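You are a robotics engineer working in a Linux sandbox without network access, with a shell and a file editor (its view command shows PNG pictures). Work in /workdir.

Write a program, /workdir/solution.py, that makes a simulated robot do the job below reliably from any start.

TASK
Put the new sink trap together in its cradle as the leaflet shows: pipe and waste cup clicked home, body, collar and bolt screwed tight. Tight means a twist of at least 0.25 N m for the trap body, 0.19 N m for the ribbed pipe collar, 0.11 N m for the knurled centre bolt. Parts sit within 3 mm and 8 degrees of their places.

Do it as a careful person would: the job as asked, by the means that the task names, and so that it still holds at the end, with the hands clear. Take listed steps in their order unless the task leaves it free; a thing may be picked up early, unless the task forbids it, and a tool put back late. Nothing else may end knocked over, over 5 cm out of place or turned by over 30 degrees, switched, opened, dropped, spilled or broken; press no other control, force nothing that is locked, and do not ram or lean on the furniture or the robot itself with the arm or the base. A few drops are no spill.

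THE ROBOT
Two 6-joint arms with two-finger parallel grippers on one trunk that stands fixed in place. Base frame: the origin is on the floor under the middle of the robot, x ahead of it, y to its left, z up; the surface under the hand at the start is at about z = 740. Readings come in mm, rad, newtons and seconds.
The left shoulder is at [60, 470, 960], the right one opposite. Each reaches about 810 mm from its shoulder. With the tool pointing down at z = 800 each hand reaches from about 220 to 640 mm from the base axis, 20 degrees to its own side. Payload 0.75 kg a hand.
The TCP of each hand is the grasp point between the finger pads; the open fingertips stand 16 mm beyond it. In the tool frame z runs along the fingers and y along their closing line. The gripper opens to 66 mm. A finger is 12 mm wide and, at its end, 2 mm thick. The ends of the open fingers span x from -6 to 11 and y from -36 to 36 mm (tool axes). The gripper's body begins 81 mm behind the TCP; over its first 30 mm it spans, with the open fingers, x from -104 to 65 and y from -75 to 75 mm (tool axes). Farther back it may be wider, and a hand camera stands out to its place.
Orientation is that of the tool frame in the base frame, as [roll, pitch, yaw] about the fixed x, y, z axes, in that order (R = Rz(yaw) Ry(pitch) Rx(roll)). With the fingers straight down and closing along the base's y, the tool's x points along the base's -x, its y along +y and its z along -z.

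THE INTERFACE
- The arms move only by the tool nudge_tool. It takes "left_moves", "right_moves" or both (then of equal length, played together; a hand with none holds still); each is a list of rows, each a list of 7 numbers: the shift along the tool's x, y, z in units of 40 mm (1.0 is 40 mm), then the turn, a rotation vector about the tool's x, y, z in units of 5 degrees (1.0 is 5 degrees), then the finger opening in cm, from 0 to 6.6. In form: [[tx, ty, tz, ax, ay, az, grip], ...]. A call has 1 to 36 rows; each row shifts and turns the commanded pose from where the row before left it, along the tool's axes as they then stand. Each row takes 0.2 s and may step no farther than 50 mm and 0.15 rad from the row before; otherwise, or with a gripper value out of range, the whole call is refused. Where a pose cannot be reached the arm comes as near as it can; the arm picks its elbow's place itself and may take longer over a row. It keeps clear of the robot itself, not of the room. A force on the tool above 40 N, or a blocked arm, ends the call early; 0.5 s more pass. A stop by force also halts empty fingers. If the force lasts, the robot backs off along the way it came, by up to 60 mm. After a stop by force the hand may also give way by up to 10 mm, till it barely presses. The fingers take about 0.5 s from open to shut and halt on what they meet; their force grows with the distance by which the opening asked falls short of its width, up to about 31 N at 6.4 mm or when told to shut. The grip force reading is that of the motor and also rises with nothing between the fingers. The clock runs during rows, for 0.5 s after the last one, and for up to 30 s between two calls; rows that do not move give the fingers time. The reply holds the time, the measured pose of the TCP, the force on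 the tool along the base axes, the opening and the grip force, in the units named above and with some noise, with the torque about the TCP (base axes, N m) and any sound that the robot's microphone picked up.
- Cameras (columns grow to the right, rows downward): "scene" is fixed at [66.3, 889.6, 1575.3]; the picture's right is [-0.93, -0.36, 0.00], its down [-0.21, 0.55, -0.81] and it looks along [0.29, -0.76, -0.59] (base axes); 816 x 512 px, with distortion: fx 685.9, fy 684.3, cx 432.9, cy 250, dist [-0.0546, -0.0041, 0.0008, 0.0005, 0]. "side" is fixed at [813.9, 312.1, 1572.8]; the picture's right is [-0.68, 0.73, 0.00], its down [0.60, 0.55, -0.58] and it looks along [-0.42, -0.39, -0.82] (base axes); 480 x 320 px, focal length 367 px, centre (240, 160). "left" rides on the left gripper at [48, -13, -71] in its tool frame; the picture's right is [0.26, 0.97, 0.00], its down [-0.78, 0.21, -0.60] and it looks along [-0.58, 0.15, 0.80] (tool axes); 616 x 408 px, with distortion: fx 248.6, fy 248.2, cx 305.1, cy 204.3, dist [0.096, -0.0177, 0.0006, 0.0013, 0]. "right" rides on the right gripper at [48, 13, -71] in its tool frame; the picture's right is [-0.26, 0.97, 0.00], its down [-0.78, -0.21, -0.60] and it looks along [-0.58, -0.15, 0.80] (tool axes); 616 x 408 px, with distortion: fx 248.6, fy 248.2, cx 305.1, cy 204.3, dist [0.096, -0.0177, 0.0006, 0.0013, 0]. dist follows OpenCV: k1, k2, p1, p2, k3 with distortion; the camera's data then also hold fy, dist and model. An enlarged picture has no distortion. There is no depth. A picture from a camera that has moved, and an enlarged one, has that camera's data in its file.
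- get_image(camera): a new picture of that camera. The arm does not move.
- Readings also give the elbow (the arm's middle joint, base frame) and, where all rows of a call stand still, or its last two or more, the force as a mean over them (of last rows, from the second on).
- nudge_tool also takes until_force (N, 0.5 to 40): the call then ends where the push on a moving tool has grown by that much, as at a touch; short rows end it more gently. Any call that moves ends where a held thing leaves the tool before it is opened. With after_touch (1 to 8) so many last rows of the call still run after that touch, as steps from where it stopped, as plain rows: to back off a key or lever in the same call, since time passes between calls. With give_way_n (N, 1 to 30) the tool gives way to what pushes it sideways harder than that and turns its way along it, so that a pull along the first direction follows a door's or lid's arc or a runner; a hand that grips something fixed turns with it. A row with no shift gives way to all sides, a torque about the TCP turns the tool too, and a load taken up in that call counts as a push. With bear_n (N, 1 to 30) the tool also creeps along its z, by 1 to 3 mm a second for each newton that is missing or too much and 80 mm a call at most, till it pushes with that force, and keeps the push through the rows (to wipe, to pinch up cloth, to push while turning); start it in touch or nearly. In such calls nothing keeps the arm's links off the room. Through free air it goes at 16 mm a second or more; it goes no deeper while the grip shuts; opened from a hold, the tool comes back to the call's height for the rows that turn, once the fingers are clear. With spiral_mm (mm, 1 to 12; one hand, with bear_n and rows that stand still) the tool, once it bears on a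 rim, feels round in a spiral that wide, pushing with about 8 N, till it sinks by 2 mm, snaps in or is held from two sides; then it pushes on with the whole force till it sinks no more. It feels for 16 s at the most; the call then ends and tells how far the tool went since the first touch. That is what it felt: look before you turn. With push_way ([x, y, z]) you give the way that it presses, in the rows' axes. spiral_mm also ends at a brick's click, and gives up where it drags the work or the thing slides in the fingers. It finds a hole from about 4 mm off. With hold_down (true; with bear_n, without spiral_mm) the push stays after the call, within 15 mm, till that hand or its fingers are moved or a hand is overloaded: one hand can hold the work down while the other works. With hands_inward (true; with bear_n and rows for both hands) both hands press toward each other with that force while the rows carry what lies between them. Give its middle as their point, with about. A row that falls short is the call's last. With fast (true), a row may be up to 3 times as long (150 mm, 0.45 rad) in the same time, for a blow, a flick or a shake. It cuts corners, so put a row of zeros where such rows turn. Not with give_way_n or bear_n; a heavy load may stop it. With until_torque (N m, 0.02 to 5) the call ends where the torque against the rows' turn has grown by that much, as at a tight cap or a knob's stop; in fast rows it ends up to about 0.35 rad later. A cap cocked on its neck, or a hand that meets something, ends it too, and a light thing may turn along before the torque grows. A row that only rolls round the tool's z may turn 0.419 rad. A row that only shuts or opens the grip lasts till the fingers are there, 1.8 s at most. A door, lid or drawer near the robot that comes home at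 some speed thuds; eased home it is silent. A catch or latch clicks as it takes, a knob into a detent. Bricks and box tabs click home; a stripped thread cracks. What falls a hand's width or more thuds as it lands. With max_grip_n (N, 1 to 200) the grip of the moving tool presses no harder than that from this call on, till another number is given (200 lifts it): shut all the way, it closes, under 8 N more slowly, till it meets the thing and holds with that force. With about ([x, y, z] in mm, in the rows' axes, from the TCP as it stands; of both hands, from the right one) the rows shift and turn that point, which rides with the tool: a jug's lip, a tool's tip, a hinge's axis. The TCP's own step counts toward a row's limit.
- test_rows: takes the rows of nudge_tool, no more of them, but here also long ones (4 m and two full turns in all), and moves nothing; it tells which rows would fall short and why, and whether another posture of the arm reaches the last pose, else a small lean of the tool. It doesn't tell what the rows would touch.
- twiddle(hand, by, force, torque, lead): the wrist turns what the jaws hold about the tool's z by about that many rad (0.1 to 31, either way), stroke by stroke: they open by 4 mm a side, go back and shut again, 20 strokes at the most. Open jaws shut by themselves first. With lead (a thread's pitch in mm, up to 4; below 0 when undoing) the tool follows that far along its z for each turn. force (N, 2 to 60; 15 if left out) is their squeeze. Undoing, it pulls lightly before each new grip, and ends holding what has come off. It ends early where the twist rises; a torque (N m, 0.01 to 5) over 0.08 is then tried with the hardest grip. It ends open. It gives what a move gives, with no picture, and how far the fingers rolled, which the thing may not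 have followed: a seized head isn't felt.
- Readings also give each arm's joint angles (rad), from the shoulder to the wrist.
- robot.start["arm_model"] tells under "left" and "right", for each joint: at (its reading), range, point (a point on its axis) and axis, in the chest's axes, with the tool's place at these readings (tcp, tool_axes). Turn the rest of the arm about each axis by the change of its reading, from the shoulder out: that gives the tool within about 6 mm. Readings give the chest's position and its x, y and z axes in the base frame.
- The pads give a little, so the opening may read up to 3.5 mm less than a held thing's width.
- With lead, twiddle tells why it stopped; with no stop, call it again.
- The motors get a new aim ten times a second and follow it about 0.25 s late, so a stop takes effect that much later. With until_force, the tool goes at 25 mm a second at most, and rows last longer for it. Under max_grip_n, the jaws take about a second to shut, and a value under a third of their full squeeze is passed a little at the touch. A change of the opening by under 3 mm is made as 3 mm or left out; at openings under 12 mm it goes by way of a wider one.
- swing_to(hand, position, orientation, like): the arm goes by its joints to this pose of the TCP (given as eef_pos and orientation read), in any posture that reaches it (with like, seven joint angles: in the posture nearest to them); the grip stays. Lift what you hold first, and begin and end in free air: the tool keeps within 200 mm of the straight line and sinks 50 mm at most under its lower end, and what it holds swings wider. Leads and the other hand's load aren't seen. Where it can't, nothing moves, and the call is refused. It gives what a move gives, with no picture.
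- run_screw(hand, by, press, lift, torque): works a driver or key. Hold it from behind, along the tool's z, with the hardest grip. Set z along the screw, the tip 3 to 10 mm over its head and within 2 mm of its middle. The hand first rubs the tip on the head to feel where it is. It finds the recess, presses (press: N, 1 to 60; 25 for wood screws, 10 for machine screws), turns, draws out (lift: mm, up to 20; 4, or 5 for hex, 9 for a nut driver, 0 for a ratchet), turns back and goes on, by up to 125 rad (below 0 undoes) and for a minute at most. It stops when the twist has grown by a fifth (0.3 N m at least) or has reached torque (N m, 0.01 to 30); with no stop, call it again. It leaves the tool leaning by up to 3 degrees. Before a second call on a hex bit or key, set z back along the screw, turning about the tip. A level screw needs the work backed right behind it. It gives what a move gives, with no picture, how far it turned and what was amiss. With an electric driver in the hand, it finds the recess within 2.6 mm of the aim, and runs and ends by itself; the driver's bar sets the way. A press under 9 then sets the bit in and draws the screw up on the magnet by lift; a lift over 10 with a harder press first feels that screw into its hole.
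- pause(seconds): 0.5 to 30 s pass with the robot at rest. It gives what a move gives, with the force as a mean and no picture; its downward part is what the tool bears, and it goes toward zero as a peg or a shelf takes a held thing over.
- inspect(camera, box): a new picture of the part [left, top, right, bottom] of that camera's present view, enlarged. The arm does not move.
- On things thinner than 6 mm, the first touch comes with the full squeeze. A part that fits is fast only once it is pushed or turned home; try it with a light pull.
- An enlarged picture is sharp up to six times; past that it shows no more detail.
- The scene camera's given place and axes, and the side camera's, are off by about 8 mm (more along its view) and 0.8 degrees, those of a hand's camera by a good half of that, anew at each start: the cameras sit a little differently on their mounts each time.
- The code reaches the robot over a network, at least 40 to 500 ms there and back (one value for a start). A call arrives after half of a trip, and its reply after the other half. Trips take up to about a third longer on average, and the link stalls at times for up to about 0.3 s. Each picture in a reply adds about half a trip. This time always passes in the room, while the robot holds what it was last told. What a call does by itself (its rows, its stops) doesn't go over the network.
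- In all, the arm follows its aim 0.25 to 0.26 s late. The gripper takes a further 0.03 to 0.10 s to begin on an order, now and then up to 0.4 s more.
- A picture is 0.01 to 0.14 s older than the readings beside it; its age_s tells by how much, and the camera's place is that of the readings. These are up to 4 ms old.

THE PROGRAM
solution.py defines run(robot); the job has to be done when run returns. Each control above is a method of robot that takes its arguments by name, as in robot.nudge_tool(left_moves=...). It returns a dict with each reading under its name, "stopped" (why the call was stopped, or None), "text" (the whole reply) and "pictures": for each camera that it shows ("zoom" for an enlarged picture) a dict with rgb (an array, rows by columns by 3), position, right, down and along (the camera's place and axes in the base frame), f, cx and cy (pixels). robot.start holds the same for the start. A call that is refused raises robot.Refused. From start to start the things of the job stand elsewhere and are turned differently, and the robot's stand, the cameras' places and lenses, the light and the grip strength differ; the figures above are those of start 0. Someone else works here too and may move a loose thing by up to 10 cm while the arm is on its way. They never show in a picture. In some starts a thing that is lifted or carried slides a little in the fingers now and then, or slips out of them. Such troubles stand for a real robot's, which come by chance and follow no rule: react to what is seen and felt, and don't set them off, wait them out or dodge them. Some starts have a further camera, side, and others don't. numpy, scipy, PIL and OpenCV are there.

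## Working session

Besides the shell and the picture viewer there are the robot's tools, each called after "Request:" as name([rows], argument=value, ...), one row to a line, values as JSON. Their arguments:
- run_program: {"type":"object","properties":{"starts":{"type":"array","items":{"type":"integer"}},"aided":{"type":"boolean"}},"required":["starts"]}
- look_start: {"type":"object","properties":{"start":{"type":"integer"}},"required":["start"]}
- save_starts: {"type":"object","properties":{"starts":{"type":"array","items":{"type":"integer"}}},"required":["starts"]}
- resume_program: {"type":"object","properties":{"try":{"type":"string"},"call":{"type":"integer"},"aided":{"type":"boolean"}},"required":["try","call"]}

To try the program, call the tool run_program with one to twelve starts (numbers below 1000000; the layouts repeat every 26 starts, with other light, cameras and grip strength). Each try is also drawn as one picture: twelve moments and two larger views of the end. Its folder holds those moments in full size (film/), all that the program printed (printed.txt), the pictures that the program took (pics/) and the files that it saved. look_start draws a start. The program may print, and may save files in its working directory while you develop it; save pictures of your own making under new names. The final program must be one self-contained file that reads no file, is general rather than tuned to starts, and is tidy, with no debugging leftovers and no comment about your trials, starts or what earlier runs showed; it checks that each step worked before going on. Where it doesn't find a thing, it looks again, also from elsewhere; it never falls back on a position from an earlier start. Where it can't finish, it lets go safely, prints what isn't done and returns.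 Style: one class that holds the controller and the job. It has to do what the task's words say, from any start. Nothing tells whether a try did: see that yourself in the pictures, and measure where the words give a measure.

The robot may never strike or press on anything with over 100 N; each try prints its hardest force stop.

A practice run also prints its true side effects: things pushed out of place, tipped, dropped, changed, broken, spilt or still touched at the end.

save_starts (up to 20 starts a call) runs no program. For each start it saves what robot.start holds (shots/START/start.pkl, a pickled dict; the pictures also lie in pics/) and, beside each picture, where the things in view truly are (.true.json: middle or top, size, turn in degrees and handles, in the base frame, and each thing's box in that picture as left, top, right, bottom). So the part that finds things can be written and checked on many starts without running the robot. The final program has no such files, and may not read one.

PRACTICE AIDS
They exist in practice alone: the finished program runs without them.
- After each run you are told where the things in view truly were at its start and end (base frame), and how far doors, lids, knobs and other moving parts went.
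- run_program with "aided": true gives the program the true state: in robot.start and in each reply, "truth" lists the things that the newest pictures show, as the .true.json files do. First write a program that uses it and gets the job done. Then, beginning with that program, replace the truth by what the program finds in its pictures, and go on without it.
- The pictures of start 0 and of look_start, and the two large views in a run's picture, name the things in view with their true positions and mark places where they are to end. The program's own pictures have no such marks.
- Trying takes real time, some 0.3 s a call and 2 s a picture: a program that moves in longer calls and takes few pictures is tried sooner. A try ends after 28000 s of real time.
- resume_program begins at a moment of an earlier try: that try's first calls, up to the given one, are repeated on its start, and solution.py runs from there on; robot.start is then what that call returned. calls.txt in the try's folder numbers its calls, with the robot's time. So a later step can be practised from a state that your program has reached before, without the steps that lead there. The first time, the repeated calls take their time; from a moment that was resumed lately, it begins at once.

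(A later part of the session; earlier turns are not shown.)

View /tmp/s.jpg

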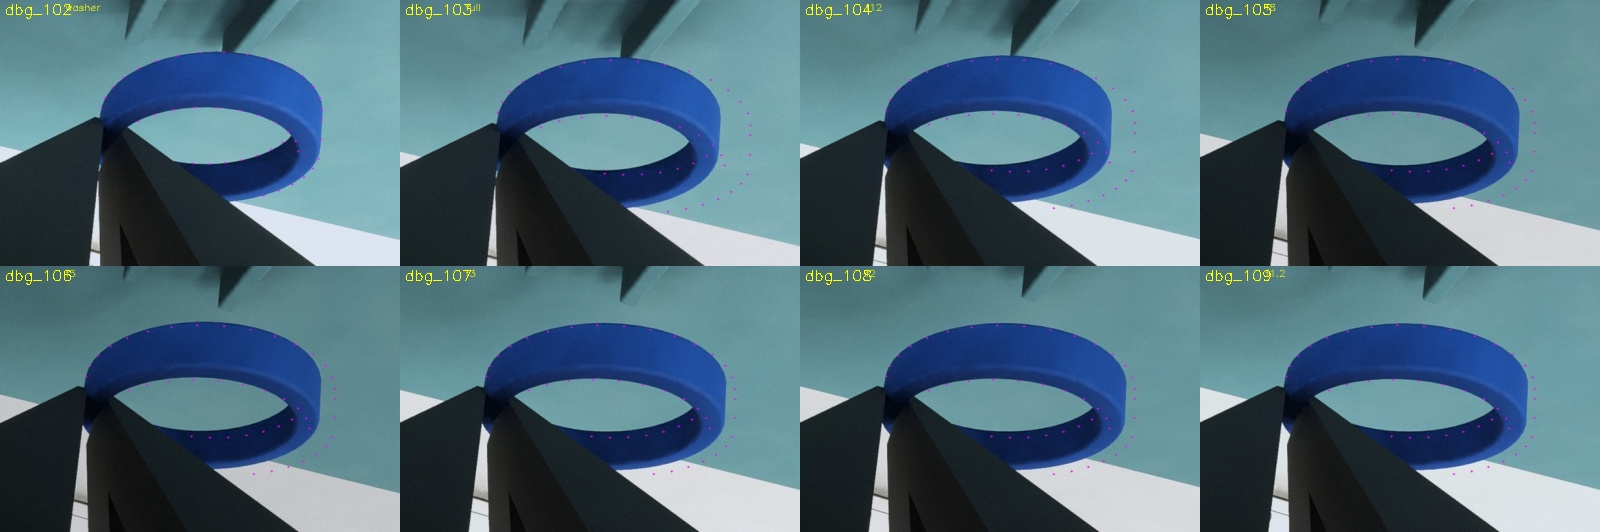

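```bash
cd /workdir; wc -l src/*.py; ls runs | tail -8; cat src/a_geom.py src/b_vision.py
```

```text
    98 src/a_geom.py
   248 src/b_vision.py
   183 src/c_fit.py
   101 src/d_parts.py
   127 src/e_arm.py
   415 src/f_control.py
   150 src/g_job.py
   130 src/h_plan.py
   469 src/i_job.py
  1921 total
058_start10
059_start10
060_start10
061_start104
061_start105
061_start107
061_start121
062_start107
import itertools
from types import SimpleNamespace as Record

import cv2
import numpy as np
from scipy.spatial.transform import Rotation

DEG = np.pi / 180
X, Y, Z = np.eye(3)
SQUARE = np.array([(1, 1, 0), (-1, 1, 0), (-1, -1, 0), (1, -1, 0)])


# ---------------------------------------------------------------- poses (4 x 4 matrices, or arrays of them)

def turn(vector):
    """Rotation matrix of a rotation vector."""
    vector = np.asarray(vector, float)
    return Rotation.from_rotvec(vector.reshape(-1, 3)).as_matrix().reshape(vector.shape + (3,))


def turn_vector(matrix):
    return Rotation.from_matrix(matrix[:3, :3]).as_rotvec()


def pose(place=(0, 0, 0), axes=np.eye(3)):
    place = np.asarray(place, float)
    result = np.zeros(np.broadcast_shapes(place.shape[:-1], axes.shape[:-2]) + (4, 4))
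    result[..., :3, :3], result[..., :3, 3], result[..., 3, 3] = axes, place, 1
    return result


def spun(axis, angles):
    """Poses that turn about an axis through the origin."""
    return pose(axes=turn(np.multiply.outer(angles, axis)))


def inverse(a):
    return np.linalg.inv(a)


def carry(a, points):
    return np.asarray(points, float) @ a[:3, :3].T + a[:3, 3]


def shifted(a, by):
    return pose(a[..., :3, 3] + by, a[..., :3, :3])


def turned(a, vector, about):
    return pose(about, turn(vector)) @ shifted(a, -about)


def norm(v):
    return np.sqrt((np.asarray(v) ** 2).sum(-1))


def unit(v):
    return v / np.maximum(norm(v), 1e-9)[..., None]


def wrap(angle):
    return (angle + np.pi) % (2 * np.pi) - np.pi


def swing(a, b):
    """The shortest turn that takes the direction a to the direction b."""
    axis = np.cross(a, b)
    if norm(axis) < 1e-9 and a @ b < 0:
        return np.pi * unit(np.cross(a, X if abs(a[0]) < 0.7 else Y))
    return unit(axis) * np.arctan2(norm(axis), a @ b)


def heading(v):
    return np.arctan2(v[..., 1], v[..., 0])


def lean(a):
    """The angle between a pose's z axis and the vertical."""
    return np.arccos(np.clip(a[..., 2, 2], -1, 1))


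def difference(a, b):
    """The shift and the turn that lead from the pose a to the pose b."""
    return np.r_[b[:3, 3] - a[:3, 3], turn_vector(b[:3, :3] @ a[:3, :3].T)]


def straight(a, b, step):
    """Poses on the straight way from a to b, a step (mm) or a quarter of as many degrees apart."""
    change = difference(a, b)
    count = int(max(norm(change[:3]), norm(change[3:]) / DEG * 4) / step) + 1
    share = np.arange(1, count + 1)[:, None] / count
    return pose(a[:3, 3] + share * change[:3], turn(share * change[3:]) @ a[:3, :3])


def leverage(frame, about):
    """The shift and turn at a point that come of a small shift and turn of a frame along its own axes."""
    axes = frame[:3, :3]
    return np.block([[axes, np.cross(axes.T, about - frame[:3, 3]).T], [np.zeros((3, 3)), axes]])


# ---------------------------------------------------------------- solids and their outlines

def lathe(section, colour, at=np.eye(4)):
    """A solid of revolution. The section runs counter-clockwise through (radius, height, marks);
    'c' marks a crease that shows as an edge, 'x' a face after it whose outline is not to be trusted."""
    corners = np.array([c[:2] for c in section], float)
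    marks = [c[2] if len(c) > 2 else '' for c in section]
    sides = np.roll(corners, -1, 0) - corners
    middle = np.array([0, (corners[:, 1].min() + corners[:, 1].max()) / 2])
    return Record(corners=corners, sides=sides, normals=unit(sides[:, ::-1] * (1, -1)), planes=None,
                  crease=np.array(['c' in m for m in marks]), plain=np.array(['x' not in m for m in marks]),
                  middle=middle[1] * Z, radius=norm(corners - middle).max(), at=at, colour=colour, hides=True)


def prism(bottom, top, colour, skip=(), hides=True):
    """A convex solid between two polygons; skip names the edges ('bottom', 'top', 'side') that don't show."""
    bottom, top = np.array(bottom, float), np.array(top, float)
    n, middle = len(bottom), (bottom.mean(0) + top.mean(0)) / 2
    faces = [(bottom[i], bottom[(i + 1) % n], top[i]) for i in range(n)] + [bottom[:3], top[:3]]
    normals = unit(np.array([np.cross(b - a, c - a) for a, b, c in faces]))
    normals *= np.sign([normal @ (face[0] - middle) for normal, face in zip(normals, faces)])[:, None]
    edges = [edge for i in range(n) for name, *edge in (('bottom', bottom[i], bottom[(i + 1) % n], i, n),
                                                        ('top', top[i], top[(i + 1) % n], i, n + 1),
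                                                        ('side', bottom[i], top[i], i, (i - 1) % n))
             if name not in skip]
    return Record(normals=normals, planes=np.array([normal @ face[0] for normal, face in zip(normals, faces)]),
                  edges=edges, middle=middle, radius=norm(np.r_[bottom, top] - middle).max(),
                  at=np.eye(4), colour=colour, hides=hides)


def subdivide(counts):
    """For lines cut into so many pieces each: every piece's line and the share of it at its middle."""
    which = np.repeat(np.arange(len(counts)), counts)
    return which, (np.arange(len(which)) - (np.cumsum(counts) - counts)[which] + 0.5) / counts[which]


def prism_outline(solid, eye, spacing):
    """Points, tangents and outward normals of a prism's contour, in its own frame, and that they are contour."""
    if not solid.edges:
        return np.zeros((0, 10))
    a, b, first, second = map(np.array, zip(*solid.edges))
    facing = solid.normals @ eye > solid.planes
    i, share = subdivide((norm(b - a) / spacing + 2).astype(int) * (facing[first] != facing[second]))
    return np.c_[a[i] + share[:, None] * (b - a)[i], unit(b - a)[i],
                 unit(solid.normals[first] + solid.normals[second])[i], np.ones(len(i))]


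def lathe_outline(solid, eye, spacing):
    """Points, tangents and outward normals of a lathe's edges, in its own frame, and whether they are contour."""
    away, bearing = np.hypot(*eye[:2]) + 1e-6, heading(eye)
    r, z = solid.corners.T
    after, before = solid.normals, np.roll(solid.normals, 1, 0)
    shown = (r > 0) & (solid.crease | (solid.plain & np.roll(solid.plain, 1)))
    i, share = subdivide((2 * np.pi * r / spacing + 6).astype(int) * shown)
    angle = 2 * np.pi * share
    front = [n[i, 0] * (away * np.cos(angle) - r[i]) + n[i, 1] * (eye[2] - z[i]) > 0 for n in (before, after)]
    contour = (front[0] != front[1]) & (before[:, 0] * after[:, 1] > before[:, 1] * after[:, 0])[i]
    keep = contour | (front[0] & front[1] & solid.crease[i])
    i, angle, contour = i[keep], angle[keep] + bearing, contour[keep]
    c, s, out = np.cos(angle), np.sin(angle), unit(before + after)[i]
    rows = [np.stack([r[i] * c, r[i] * s, z[i], -s, c, 0 * c, out[:, 0] * c, out[:, 0] * s, out[:, 1], contour], 1)]
    cosine = (r - after[:, 1] * (eye[2] - z) / np.maximum(after[:, 0], 0.05)) / away
    shown = solid.plain & (after[:, 0] > 0.05) & (np.abs(cosine) < 1)
    i, share = subdivide((norm(solid.sides) / spacing + 0.5).astype(int) * shown)
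    flat = np.stack([solid.corners[i] + share[:, None] * solid.sides[i], unit(solid.sides)[i], after[i]], 1)
    for side in (1, -1):
        angle = bearing + side * np.arccos(cosine[i])[:, None]
        vectors = np.stack([flat[..., 0] * np.cos(angle), flat[..., 0] * np.sin(angle), flat[..., 1]], -1)
        rows.append(np.c_[vectors.reshape(-1, 9), np.ones(len(i))])
    return np.concatenate(rows)


def blocked(solid, points, eye):
    """Which of the points the solid hides from the eye, all in the solid's frame."""
    rays = eye - points
    with np.errstate(divide='ignore', invalid='ignore'):
        if solid.planes is not None:
            slope = rays @ solid.normals.T
            cut = (solid.planes - points @ solid.normals.T) / slope
            enter = np.where(slope < 0, cut, 0).max(1, initial=0)
            return enter < np.where(slope > 0, cut, 1).min(1, initial=1)
        rise = np.where(np.abs(solid.sides[:, 1]) < 1e-3, 1e-3, solid.sides[:, 1])
        taper, height = solid.sides[:, 0] / rise, points[:, 2:] - solid.corners[:, 1]
        r, growth = solid.corners[:, 0] + taper * height, taper * rays[:, 2:]
        a = (rays[:, :2] ** 2).sum(1)[:, None] - growth ** 2
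        b = (rays[:, :2] * points[:, :2]).sum(1)[:, None] - r * growth
        root = np.sqrt(b * b - a * ((points[:, :2] ** 2).sum(1)[:, None] - r * r))
        hit = np.zeros(len(points), bool)
        for t in ((root - b) / a, (-root - b) / a):
            share = (height + t * rays[:, 2:]) / rise
            hit |= ((t > 0) & (t < 1) & (share >= 0) & (share <= 1)).any(1)
    return hit


def in_sight(points, eye, solids):
    """Which of the points none of the solids hides from the eye."""
    free = np.ones(len(points), bool)
    if len(solids) and len(points):
        middles = np.array([carry(solid.at, solid.middle) for solid in solids]) - eye
        radii = np.array([solid.radius for solid in solids])
        radii *= [solid.hides for solid in solids]
        along = unit(points - eye) @ middles.T
        near = ((middles ** 2).sum(1) - along ** 2 < radii ** 2) & (along - radii < norm(points - eye)[:, None])
        for k in np.flatnonzero(near.any(0)):
            chosen, back = near[:, k] & free, inverse(solids[k].at)
            free[chosen] = ~blocked(solids[k], carry(back, points[chosen]), carry(back, eye))
    return free


def placed(solids, at):
    """Copies of the solids, moved by a pose."""
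    return [Record(**{**vars(solid), 'at': at @ solid.at}) for solid in solids]


def outline(solids, view, apart, others=(), border=3):
    """The edge points, so many pixels or mm apart, that the view should show of the solids, with the others in the way."""
    eye, rows = view.pose[:3, 3], []
    for solid in solids:
        spacing = apart * max(0.6, pixel_size(view, carry(solid.at, solid.middle)))
        part = (lathe_outline if solid.planes is None else prism_outline)(solid, carry(inverse(solid.at), eye), spacing)
        vectors = (part[:, :9].reshape(-1, 3) @ solid.at[:3, :3].T).reshape(-1, 9)
        vectors[:, :3] += solid.at[:3, 3]
        rows.append(np.c_[vectors, part[:, 9], np.full(len(part), solid.colour)])
    rows = np.concatenate(rows)
    rows = rows[in_sight(rows[:, :3] + 0.1 * rows[:, 6:9], eye, solids)]
    whole = len(rows)
    rows = rows[in_picture(view, rows[:, :3], border)]
    rows = rows[in_sight(rows[:, :3] + 0.7 * rows[:, 6:9], eye, others)]
    points = rows[:, :3]
    pixels, ahead, outside = project(view, np.array([points, points + 0.1 * rows[:, 3:6], points + 0.1 * rows[:, 6:9]]))
    across = unit(ahead - pixels)[:, ::-1] * (1, -1)
    across *= np.where(((outside - pixels) * across).sum(1) < 0, -1, 1)[:, None]
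    return Record(points=points, pixels=pixels, across=across, contour=rows[:, 9] > 0,
                  colours=rows[:, 10].astype(int), whole=whole)


# ---------------------------------------------------------------- pictures

WHITE, STEEL, RED, BLUE, BLACK, BRASS, TEAL, CHROME = range(8)


def white_balance(picture):
    """Gains that make the pale things in a picture neutral."""
    rgb = np.asarray(picture['rgb'])[..., :3].reshape(-1, 3)
    darkest = rgb.min(1)
    return (200 / np.maximum(np.median(rgb[darkest >= np.percentile(darkest, 80)], 0), 60)).astype(np.float32)


def make_view(picture, gains):
    axes = Rotation.from_matrix(np.c_[picture['right'], picture['down'], picture['along']]).as_matrix()
    given = pose(picture['position'], axes)
    lens = np.zeros(5) if picture.get('dist') is None else np.asarray(picture['dist'], float)
    return Record(given=given, pose=given, focal=np.array([picture['f'], picture.get('fy') or picture['f']]),
                  centre=np.array([picture['cx'], picture['cy']]) - 0.5, lens=lens,
                  rgb=np.asarray(picture['rgb'])[..., :3] * gains, cache={},
                  size=np.array(np.shape(picture['rgb'])[1::-1]))


def project(view, points):
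    local = carry(inverse(view.pose), points)
    flat = np.clip(local[..., :2] / np.maximum(local[..., 2:], 1e-3), -20, 20)
    if view.lens.any():
        k1, k2, p1, p2, k3 = view.lens
        x, y = flat[..., 0], flat[..., 1]
        r2 = np.minimum(x * x + y * y, 3.0)
        gain = 1 + r2 * (k1 + r2 * (k2 + r2 * k3))
        flat = np.stack([x * gain + 2 * p1 * x * y + p2 * (r2 + 2 * x * x),
                         y * gain + p1 * (r2 + 2 * y * y) + 2 * p2 * x * y], -1)
    return flat * view.focal + view.centre


def in_picture(view, points, border=0):
    pixels = project(view, points)
    ahead = (points - view.pose[:3, 3]) @ view.pose[:3, 2] > 10
    return ahead & (pixels > border).all(-1) & (pixels < view.size - 1 - border).all(-1)


def ground(view, pixels, height):
    """Where the lines of sight through the pixels meet a level plane."""
    camera = np.array([[view.focal[0], 0, view.centre[0]], [0, view.focal[1], view.centre[1]], [0, 0, 1]])
    flat = cv2.undistortPoints(np.asarray(pixels, float).reshape(-1, 1, 2), camera, view.lens)[:, 0]
    rays = np.c_[flat, np.ones(len(flat))] @ view.pose[:3, :3].T
    return view.pose[:3, 3] + rays * ((height - view.pose[2, 3]) / np.minimum(rays[:, 2:], -1e-3))


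def likeness(rgb, colour):
    """How well, from 0 to 1, the pixels suit a material."""
    r, g, b = np.moveaxis(np.log(rgb + 12), -1, 0)
    light, cool = (r + g + b) / 3, (g + b) / 2 - r
    if colour in (WHITE, STEEL):
        fit = np.minimum((0.42 - np.abs(cool)) / 0.2, (light - (3.9 if colour == WHITE else 3.6)) / 0.5)
    elif colour == RED:
        fit = (r - np.maximum(g, b) - 0.15) / 0.3
    elif colour == BLUE:
        fit = (b - np.maximum(g, r) - 0.2) / 0.25
    elif colour == BLACK:
        fit = np.minimum((0.3 - cool) / 0.15, (4.6 - light) / 0.4)
    elif colour == BRASS:
        fit = ((r + g) / 2 - b - 0.15) / 0.3
    elif colour == TEAL:
        fit = np.minimum((cool - 0.15) / 0.15, (0.35 - np.abs(b - g)) / 0.1)
    else:
        fit = np.ones_like(light)
    return np.clip(fit, 0, 1)


def smoothed(view, blur):
    key = round(np.log2(blur) * 2)
    if key not in view.cache:
        view.cache[key] = cv2.GaussianBlur(view.rgb, (0, 0), 2 ** (key / 2))
    return view.cache[key]


def sample(image, pixels):
    return cv2.remap(image, pixels.astype(np.float32), None, cv2.INTER_LINEAR, borderMode=cv2.BORDER_REPLICATE)


def edge_strength(view, edges, step, reach):
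    """The strength, from 0 to 1, of a suitable edge at each step along each point's normal, and its raw slope."""
    image = smoothed(view, max(0.5, 0.6 * step))
    offsets = step * np.arange(-reach - 4, reach + 2)
    line = edges.pixels[:, None] + offsets[:, None] * edges.across[:, None]
    sideways = step * edges.across[:, None, ::-1] * (1, -1)
    strips = [sample(image, line + k * sideways) for k in (-1.2, 0, 1.2)]
    rgb = sum(strips) / 3
    tone = np.sqrt(rgb + 8)
    slope = norm(tone[:, 5:] - tone[:, 3:-2])
    stray = norm(np.sqrt(strips[0] + 8) - np.sqrt(strips[2] + 8))[:, 4:-1]
    strength = np.maximum(slope - 0.6 * stray, 0) ** 2
    strength = strength / (strength + 0.5 ** 2)
    for colour in set(edges.colours):
        chosen = (edges.colours == colour) & edges.contour
        inside = likeness(rgb[chosen], colour)
        strength[chosen] *= 0.15 + 0.85 * np.maximum(inside[:, :-5], inside[:, 2:-3])
    return strength, norm(rgb[:, 5:] - rgb[:, 3:-2])


def motion(view, edges, about):
    """Pixels that each edge point moves for a shift and a turn of its solid about a point."""
    flow = np.stack([project(view, edges.points + 0.01 * axis) - edges.pixels for axis in (X, Y, Z)], -1) / 0.01
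    return np.concatenate([flow, np.cross((edges.points - about)[:, None], flow)], -1)


def pixel_size(view, point):
    """The width of a pixel at the point, in mm."""
    return norm(point - view.pose[:3, 3]) / view.focal[0]
```

```bash
cd /workdir; cat src/c_fit.py src/d_parts.py
```

```text
# ---------------------------------------------------------------- fitting solids to pictures

def edge_maps(view, step):
    """The picture at a coarser step, and its edge strength across each of eight directions."""
    key = ('maps', step)
    if key not in view.cache:
        size = np.maximum(view.size // step, 4).astype(int)
        image = smoothed(view, max(0.5, 0.5 * step))
        rgb = cv2.warpAffine(image, np.array([[1 / step, 0, 0], [0, 1 / step, 0]]), tuple(size))
        tone = np.sqrt(rgb + 8)
        dx, dy = (cv2.Sobel(tone, cv2.CV_32F, *order) / 4 for order in ((1, 0), (0, 1)))
        slopes = np.array([norm(dx * np.cos(a) + dy * np.sin(a)) for a in np.arange(8) * np.pi / 8], np.float32)
        maps = np.maximum(slopes - 0.8 * np.roll(slopes, 4, 0), 0) ** 2
        maps = 0.6 * maps / (maps + 0.6 ** 2) + 0.4 * maps / (maps + 3.0 ** 2)
        maps[:, [0, -1]] = maps[:, :, [0, -1]] = 0.15
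        view.cache[key] = rgb, maps
    return view.cache[key]


def match(view, edges, pixels, step):
    """The mean edge strength for each of many placings (first axis) of the edge points."""
    rgb, maps = edge_maps(view, step)
    height, width = maps.shape[1:]

    def index(at):
        at = np.rint(at / step).astype(np.int32)
        return np.clip(at[..., 1], 0, height - 1) * width + np.clip(at[..., 0], 0, width - 1)

    direction = np.rint(np.arctan2(edges.across[:, 1], edges.across[:, 0]) / (np.pi / 8)).astype(int) % 8
    strength = maps.ravel()[direction * height * width + index(pixels)]
    for colour in set(edges.colours):
        key = ('like', step, colour)
        if key not in view.cache:
            view.cache[key] = (0.15 + 0.85 * likeness(rgb, colour)).ravel()
        chosen = edges.colours == colour
        inside = pixels[:, chosen] - 1.3 * step * edges.across[chosen] * edges.contour[chosen, None]
        strength[:, chosen] *= view.cache[key][index(inside)]
    return strength.mean(1)


def moved(at, change, about):
    return shifted(turned(at, change[3:], about), change[:3])


def freedom(shift, tilt, spin=0.0, axes=np.eye(3)):
    """Columns of one standard deviation each: shifts in mm and turns in degrees along the given axes."""
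    result = np.zeros((6, 6))
    result[:3, :3] = axes * shift
    result[3:, 3:] = axes * (np.r_[np.ones(2) * tilt, spin] * DEG)
    return result


def search(solids, at, view, loose, about, others, count=3):
    """The few most promising changes of pose within the freedom, by random trials that close in on the best."""
    size = pixel_size(view, about)
    edges = outline(placed(solids, at), view, 4, others)
    if len(edges.points) < 12:
        return []
    flow = motion(view, edges, about) @ loose
    spread, mix = np.linalg.svd((flow * edges.across[..., None]).sum(1) / np.sqrt(len(flow)), full_matrices=False)[1:]
    if spread[0] < max(0.7, 0.25 / size):
        return []
    loose, flow = loose @ mix.T, (flow @ mix.T).reshape(-1, 6).astype(np.float32)
    random = np.random.default_rng(0)
    fine = 2 ** max(0, round(np.log2(0.6 / size)))
    coarse = int(np.clip(2 ** round(np.log2(max(spread[0] / 5, 1))), fine, max(fine, 2 ** int(np.log2(2.6 / size + 1)))))

    def rate(trials, step):
        pixels = edges.pixels.astype(np.float32) + (trials.astype(np.float32) @ flow.T).reshape(len(trials), -1, 2)
        return match(view, edges, pixels, step) - 0.004 * (trials ** 2).sum(1)

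    number = int(np.clip(np.prod(np.maximum(3 * spread / coarse, 1)), 200, 5000))
    trials = random.normal(size=(number, 6)) * np.where(spread > 0.4 * spread[0], 1.3, 0.9)
    trials[0] = 0
    for step, keep in ((coarse, 30), (coarse, 16), (max(fine, coarse // 2), 8), (fine, 6)):
        trials, best = trials[np.argsort(-rate(trials, step))], []
        while len(trials) and len(best) < min(keep, number // 40):
            best.append(trials[0])
            trials = trials[norm((trials - trials[0]) * spread) > step]
        jitter = random.normal(size=(len(best), 40, 6)) * np.minimum(0.7 * step / np.maximum(spread, 1e-6), 0.6)
        jitter[:, 0] = 0
        tried = np.array(best)[:, None] + jitter
        scores = rate(tried.reshape(-1, 6), step).reshape(len(best), -1)
        trials = np.take_along_axis(tried, np.argsort(-scores, 1)[:, :3, None], 1).reshape(-1, 6)
    return [loose @ trial for trial in best[:count]]


def refine(solids, at, views, loose, about, others, start, widths):
    """Least squares on the nearest edges, within narrowing widths (mm)."""
    state = np.linalg.lstsq(loose, start, rcond=1e-6)[0]
    result = Record(pose=at, change=np.zeros(6), score=0.0, count=0, seen=0.0, spread=loose @ loose.T, strain=0.0)
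    for width in widths:
        now = moved(at, loose @ state, about)
        pivot = about + (loose @ state)[:3]
        batches, whole = [], 0
        for view in views:
            size = pixel_size(view, pivot)
            edges = outline(placed(solids, now), view, 2.5, others)
            whole += edges.whole
            if len(edges.points):
                step = max(0.8, 0.55 * width / size)
                strength, slope = edge_strength(view, edges, step, 6)
                left, middle, right = slope[:, :-2], slope[:, 1:-1], slope[:, 2:]
                peak = (middle >= left) & (middle > right)
                where = np.arange(-5, 6) + np.where(peak, (left - right) / np.minimum(2 * (left - 2 * middle + right), -1e-6), 0)
                weight = peak * strength[:, 1:-1]
                batches.append(((motion(view, edges, pivot) * edges.across[..., None]).sum(1) @ loose / step,
                                where, weight, weight * np.sqrt(middle / (slope.max(1, keepdims=True) + 1e-6))))
        if sum(len(batch[0]) for batch in batches) < 12:
            return result
        slopes, where, strength, weight = (np.concatenate(column) for column in zip(*batches))
        rows, change = np.arange(len(where)), np.zeros(6)
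        for sigma in (2.2, 1.6, 1.2, 0.9, 0.9):
            miss = where - (slopes @ change)[:, None]
            votes = weight * np.exp(-0.5 * (miss / sigma) ** 2)
            pick = votes.argmax(1)
            trust = np.maximum(votes[rows, pick] - 0.08, 0) * 0.27
            normal = slopes.T @ (slopes * trust[:, None]) + np.eye(6)
            change = np.linalg.solve(normal, slopes.T @ (trust * where[rows, pick]) - state)
        state = state + change
        support = (strength * np.exp(-0.5 * (miss / 1.0) ** 2)).max(1)
        result = Record(pose=moved(at, loose @ state, about), change=loose @ state, score=float(support.mean()),
                        count=len(rows), seen=len(rows) / max(whole, 1), strain=float(state @ state),
                        spread=loose @ np.linalg.solve(normal, loose.T))
    return result


def fit(solids, at, views, loose, centre=(0, 0, 0), others=()):
    """The pose near a guess at which the solids' outline best suits the views."""
    about = carry(at, centre)
    starts = [np.zeros(6)] + search(solids, at, views[0], loose, about, others)
    rough = [refine(solids, at, views, loose, about, others, start, (0.9, 0.5)) for start in starts]
    best = max(rough, key=lambda r: r.score - 0.004 * r.strain)
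    return refine(solids, at, views, loose, about, others, best.change, (0.5, 0.3, 0.2))


def attitudes(solid, low, high):
    """Poses in which a lathe rests over the origin, tilted toward all sides by between so many degrees."""
    apart = 8 / max(solid.middle[2], 30)
    axes = np.concatenate([spun(Z, np.arange(count) * 2 * np.pi / count) @ spun(Y, tilt)
                           for tilt in np.arange(low * DEG, high * DEG + 1e-6, apart)
                           for count in [1 + int(2 * np.pi * np.sin(tilt) / apart)]])
    points = outer_points([solid]) - solid.middle
    return pose(-(axes[:, 2, :3] @ points.T).min(1)[:, None] * Z, axes[:, :3, :3]) @ pose(-solid.middle)


def scan(solids, view, poses, reach):
    """For each pose, the level shift within a reach (mm) at which the solids suit a view best: (score, pose, view)."""
    found, steps = [], np.arange(-reach, reach + 1, 2.5)
    grid = np.stack(np.meshgrid(steps, steps, 0), -1).reshape(-1, 3).astype(np.float32)
    for at in poses:
        middle = carry(at, solids[0].middle)
        size = pixel_size(view, middle)
        shifts = grid[in_picture(view, middle + grid, 10 / size)]
        if len(shifts):
            edges = outline(placed(solids, at), view, solids[0].radius / 6 / max(size, 0.6), border=-np.inf)
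            flow = motion(view, edges, middle)[..., :3].reshape(-1, 3).astype(np.float32)
            pixels = edges.pixels.astype(np.float32) + (shifts @ flow.T).reshape(len(shifts), -1, 2)
            scores = match(view, edges, pixels, int(np.clip(round(2.2 / size), 1, 8)))
            found.append((scores.max(), shifted(at, shifts[scores.argmax()]), view))
    return found


def teal_board(views):
    """The pose at which the board covers the most teal in the views."""
    cell, corner = 5.0, np.array([-100, -900])
    xs, ys = np.meshgrid(np.arange(240), np.arange(360))
    places = np.stack([corner[0] + cell * xs, corner[1] + cell * ys, BOARD_Z + 0 * xs], -1)
    votes = np.zeros(xs.shape, np.float32)
    for view in views:
        rgb = sample(view.rgb, project(view, places))
        votes += in_picture(view, places) * (2 * likeness(rgb, TEAL) - likeness(rgb, WHITE) - 0.1)
    best = []
    reach = np.stack([*np.meshgrid(*[np.arange(-90, 91) * cell] * 2), np.zeros((181, 181))], -1)
    for angle in np.arange(-30, 31, 2) * DEG:
        local = carry(spun(Z, -angle), reach)
        covered = ((local >= BOARD_LOW) & (local <= BOARD_HIGH)).all(-1).astype(np.float32)
        sums = cv2.filter2D(votes, -1, covered, borderType=cv2.BORDER_CONSTANT)
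        best.append((sums.max(), angle, sums.argmax()))
    _, angle, index = max(best)
    return pose(places.reshape(-1, 3)[index], turn(angle * Z))


# ---------------------------------------------------------------- the things, in mm, each from its foot

TABLE_Z, BOARD_Z = 740.0, 750.0


def ring(outer, inner, height, colour):
    return [lathe([(inner, 0), (outer, 0), (outer, height), (inner, height)], colour)]


def block(low, high, colour, **options):
    plan = [(low[0], low[1]), (high[0], low[1]), (high[0], high[1]), (low[0], high[1])]
    return prism([(*p, low[2]) for p in plan], [(*p, high[2]) for p in plan], colour, **options)


def fingers(gap):
    """Both fingers at an opening, in the tool's frame."""
    def section(side, z, x0, x1, y0, y1):
        return [(x, side * (gap / 2 + y), z) for x, y in ((x0, y0), (x1, y0), (x1, y1), (x0, y1))]
    return [prism(section(side, -26, -16.2, 16.8, 4.0, 19.4), section(side, 16, -1.9, 8.05, 0.2, 2.0), BLACK,
                  skip=('bottom',)) for side in (1, -1)]


BOWL = [lathe([(0, 0), (29, 0), (29, 40, 'c'), (24.5, 40), (24.5, 45, 'x'), (24.3, 55), (23.6, 56, 'c'),
               (21.4, 56, 'c'), (21.4, 37), (26, 36), (26, 3), (0, 3)], WHITE)]
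SHAPES = {
    'seal': ring(29.5, 25.4, 3.5, RED),
    'body': [lathe([(25, 0), (29.5, 0), (29.5, 16, 'c'), (28, 16), (28, 54.3), (20.4, 63), (20.4, 69, 'x'),
                    (20.2, 79), (19.8, 80, 'c'), (16.4, 80, 'c'), (16.4, 60.4), (25, 53)], WHITE),
             lathe([(17.1, 20), (17.1, 44, 'x'), (17.4, 57.4), (17, 58.6, 'c'), (14.4, 58.6, 'c'), (14.4, 20)], WHITE,
                   pose((0, 0, 37.3), turn(90 * DEG * Y)))],
    'pipe': [lathe([(13.4, 0), (14.7, 0), (16, 1.3), (16, 93.7), (14.7, 95), (13.4, 95, 'c')], STEEL)],
    'washer': ring(20, 16.5, 6.5, BLUE),
    'collar': [lathe([(21, 0), (25.5, 0), (25.5, 21), (24.9, 22.3), (23.6, 22.8), (16.4, 22.8, 'c'), (16.4, 19.7),
                      (21, 19.7)], WHITE)],
    'cup': [lathe([(16.4, 0), (20.5, 0), (20.5, 24.6), (29, 30, 'c'), (29, 44, 'c'), (24.5, 44), (24.5, 47, 'c'),
                   (21.9, 47, 'c'), (21.9, 20), (8, 20), (8, 34, 'c'), (3.5, 34, 'c'), (3.5, 20), (0, 20), (0, 18),
                   (16.4, 18)], WHITE)],
    'gasket': ring(29.5, 25.1, 4.5, BLACK),
    'flange': [lathe([(3.9, 0), (19.6, 0), (21.2, 2, 'c'), (21.2, 12), (30, 12, 'c'), (30, 13.6, 'c'), (20.9, 14.4, 'c'),
                      (19, 2), (3.9, 2, 'c')], CHROME)],
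    'bolt': [lathe([(0, 0), (2.1, 0), (2.9, 1), (2.9, 13), (9, 13), (9, 37.8), (7.8, 40, 'c'), (0, 40)], BRASS)],
    'stopper': [lathe([(9.5, 0), (14.2, 0), (14.2, 12), (27, 12), (27, 18.4, 'c'), (20, 21.6), (0, 22), (0, 12),
                       (9.5, 12)], CHROME)],
}

# The parts in the leaflet's order. Each is gripped at a height, across a width, so far along the fingers. Above the
# board, its foot meets the trap at 'entry', is let go at 'drop', comes to rest at 'rest' and ends at 'seat'.
# 'twist' is the torque (N m) that makes a thread tight, and 'clear' the rating at which a find is beyond doubt.
PARTS = {name: Record(**dict(zip('height width depth entry drop rest seat pitch twist clear'.split(), row))) for name, row in {
    'seal': (0, 4.1, 16, 56, 56, 40, 40, 0, 0, 0.62),
    'body': (71, 40.8, 6, 56, 53, 53, 43.7, 3, 0.25, 0.62),
    'pipe': (80, 32, 4, 124, 111, 75.5, 74, 0, 0, 0.64),
    'washer': (3, 3.5, 16, 169, 167, 124, 124, 0, 0, 0.62),
    'collar': (13, 51, 8, 169, 140, 121.4, 112.4, 3, 0.19, 0.66),
    'cup': (37, 58, 7, 169, 157, 152.5, 151.2, 0, 0, 0.66),
    'gasket': (1, 4.4, 16, 198, 197.5, 195.2, 195.2, 0, 0, 0.62),
    'flange': (12.8, 60, 10, 198.2, 192, 187.7, 187.7, 0, 0, 0.7),
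    'bolt': (33, 18, 9, 189.7, 183.5, 182.6, 176.7, 1, 0.11, 0.62),
    'stopper': (15.2, 54, 9, 216.7, 208, 204.7, 204.7, 0, 0, 0.74),
}.items()}
BY_THE_WALL, CLICKED, REVERSIBLE = ('seal', 'washer', 'gasket'), ('pipe', 'cup'), ('seal', 'pipe', 'washer', 'gasket')
# The outlines of these parts fade where they mirror what lies behind them.
MIRRORING = ('flange', 'stopper')
# The opening of the fingers with which a part that hangs on the way to its seat is pushed down.
TAMPING = {'seal': 50.5, 'washer': 33.5, 'gasket': 66, 'flange': 48, 'stopper': 30}
# The cup turns along with the bolt once that is snug (N m), and is then held steady at a height above the board.
SNUG, STEADYING = 0.02, 186.5
# The soft washer is narrower along the fingers' closing line while it is held.
SQUASHED = np.diag((1, 0.855, 1, 1))
# The spout has to end in line with the bowl's ribs; the body's thread takes it this far round.
SPOUT, BODY_TURN = -90 * DEG, -1088 * DEG
# The wrist's own friction shows in the torque reading, and threads are turned somewhat tighter than they need to be.
IDLE_TORQUE, SURPLUS = 0.07, 0.05
SEARCH_ORDER = ('seal', 'washer', 'body', 'cup', 'pipe', 'collar', 'bolt', 'gasket', 'flange', 'stopper')
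TILTS = np.r_[-130:0:10, 0:70:5, 70:140:10] * DEG
AZIMUTHS = np.arange(0, 360, 7.5) * DEG


def parts_before(name):
    return list(PARTS)[:list(PARTS).index(name)]


def clicks_due(name):
    """How many parts have clicked home once a part is in its place."""
    return len(set(CLICKED) & {name, *parts_before(name)})


# The board's frame has its origin under the cradle's middle and its long side along y.
BOARD_LOW, BOARD_HIGH = np.array([-210, -360, -10]), np.array([120, 360, 0])
BOARD = [block(BOARD_LOW, BOARD_HIGH, TEAL, skip=('side',), hides=False)]
RAILS = {'seal': (-125, 140, 34, 14), 'washer': (10, 160, 24, 9), 'gasket': (-130, -175, 34, 14)}
RAIL_HEIGHT = 9.0
FITTINGS = ring(46, 30, 20, TEAL) + placed(ring(9, 3.5, 10, TEAL), pose((-5, -160, 0))) + [
    block((x - length, y + side * apart - 2, 0), (x + length, y + side * apart + 2, RAIL_HEIGHT), TEAL, hides=False)
    for x, y, length, apart in RAILS.values() for side in (1, -1)]
# The table, and the room behind the board that is kept free for the leaflet.
SURROUNDINGS = [block((-260, -900, -60), (600, 900, -10), WHITE, hides=False),
                prism([(140, -500, -10), (600, -500, -10), (600, 500, -10), (140, 500, -10)],
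                      [(260, -500, 280), (600, -500, 280), (600, 500, 280), (260, 500, 280)], WHITE, hides=False)]
```

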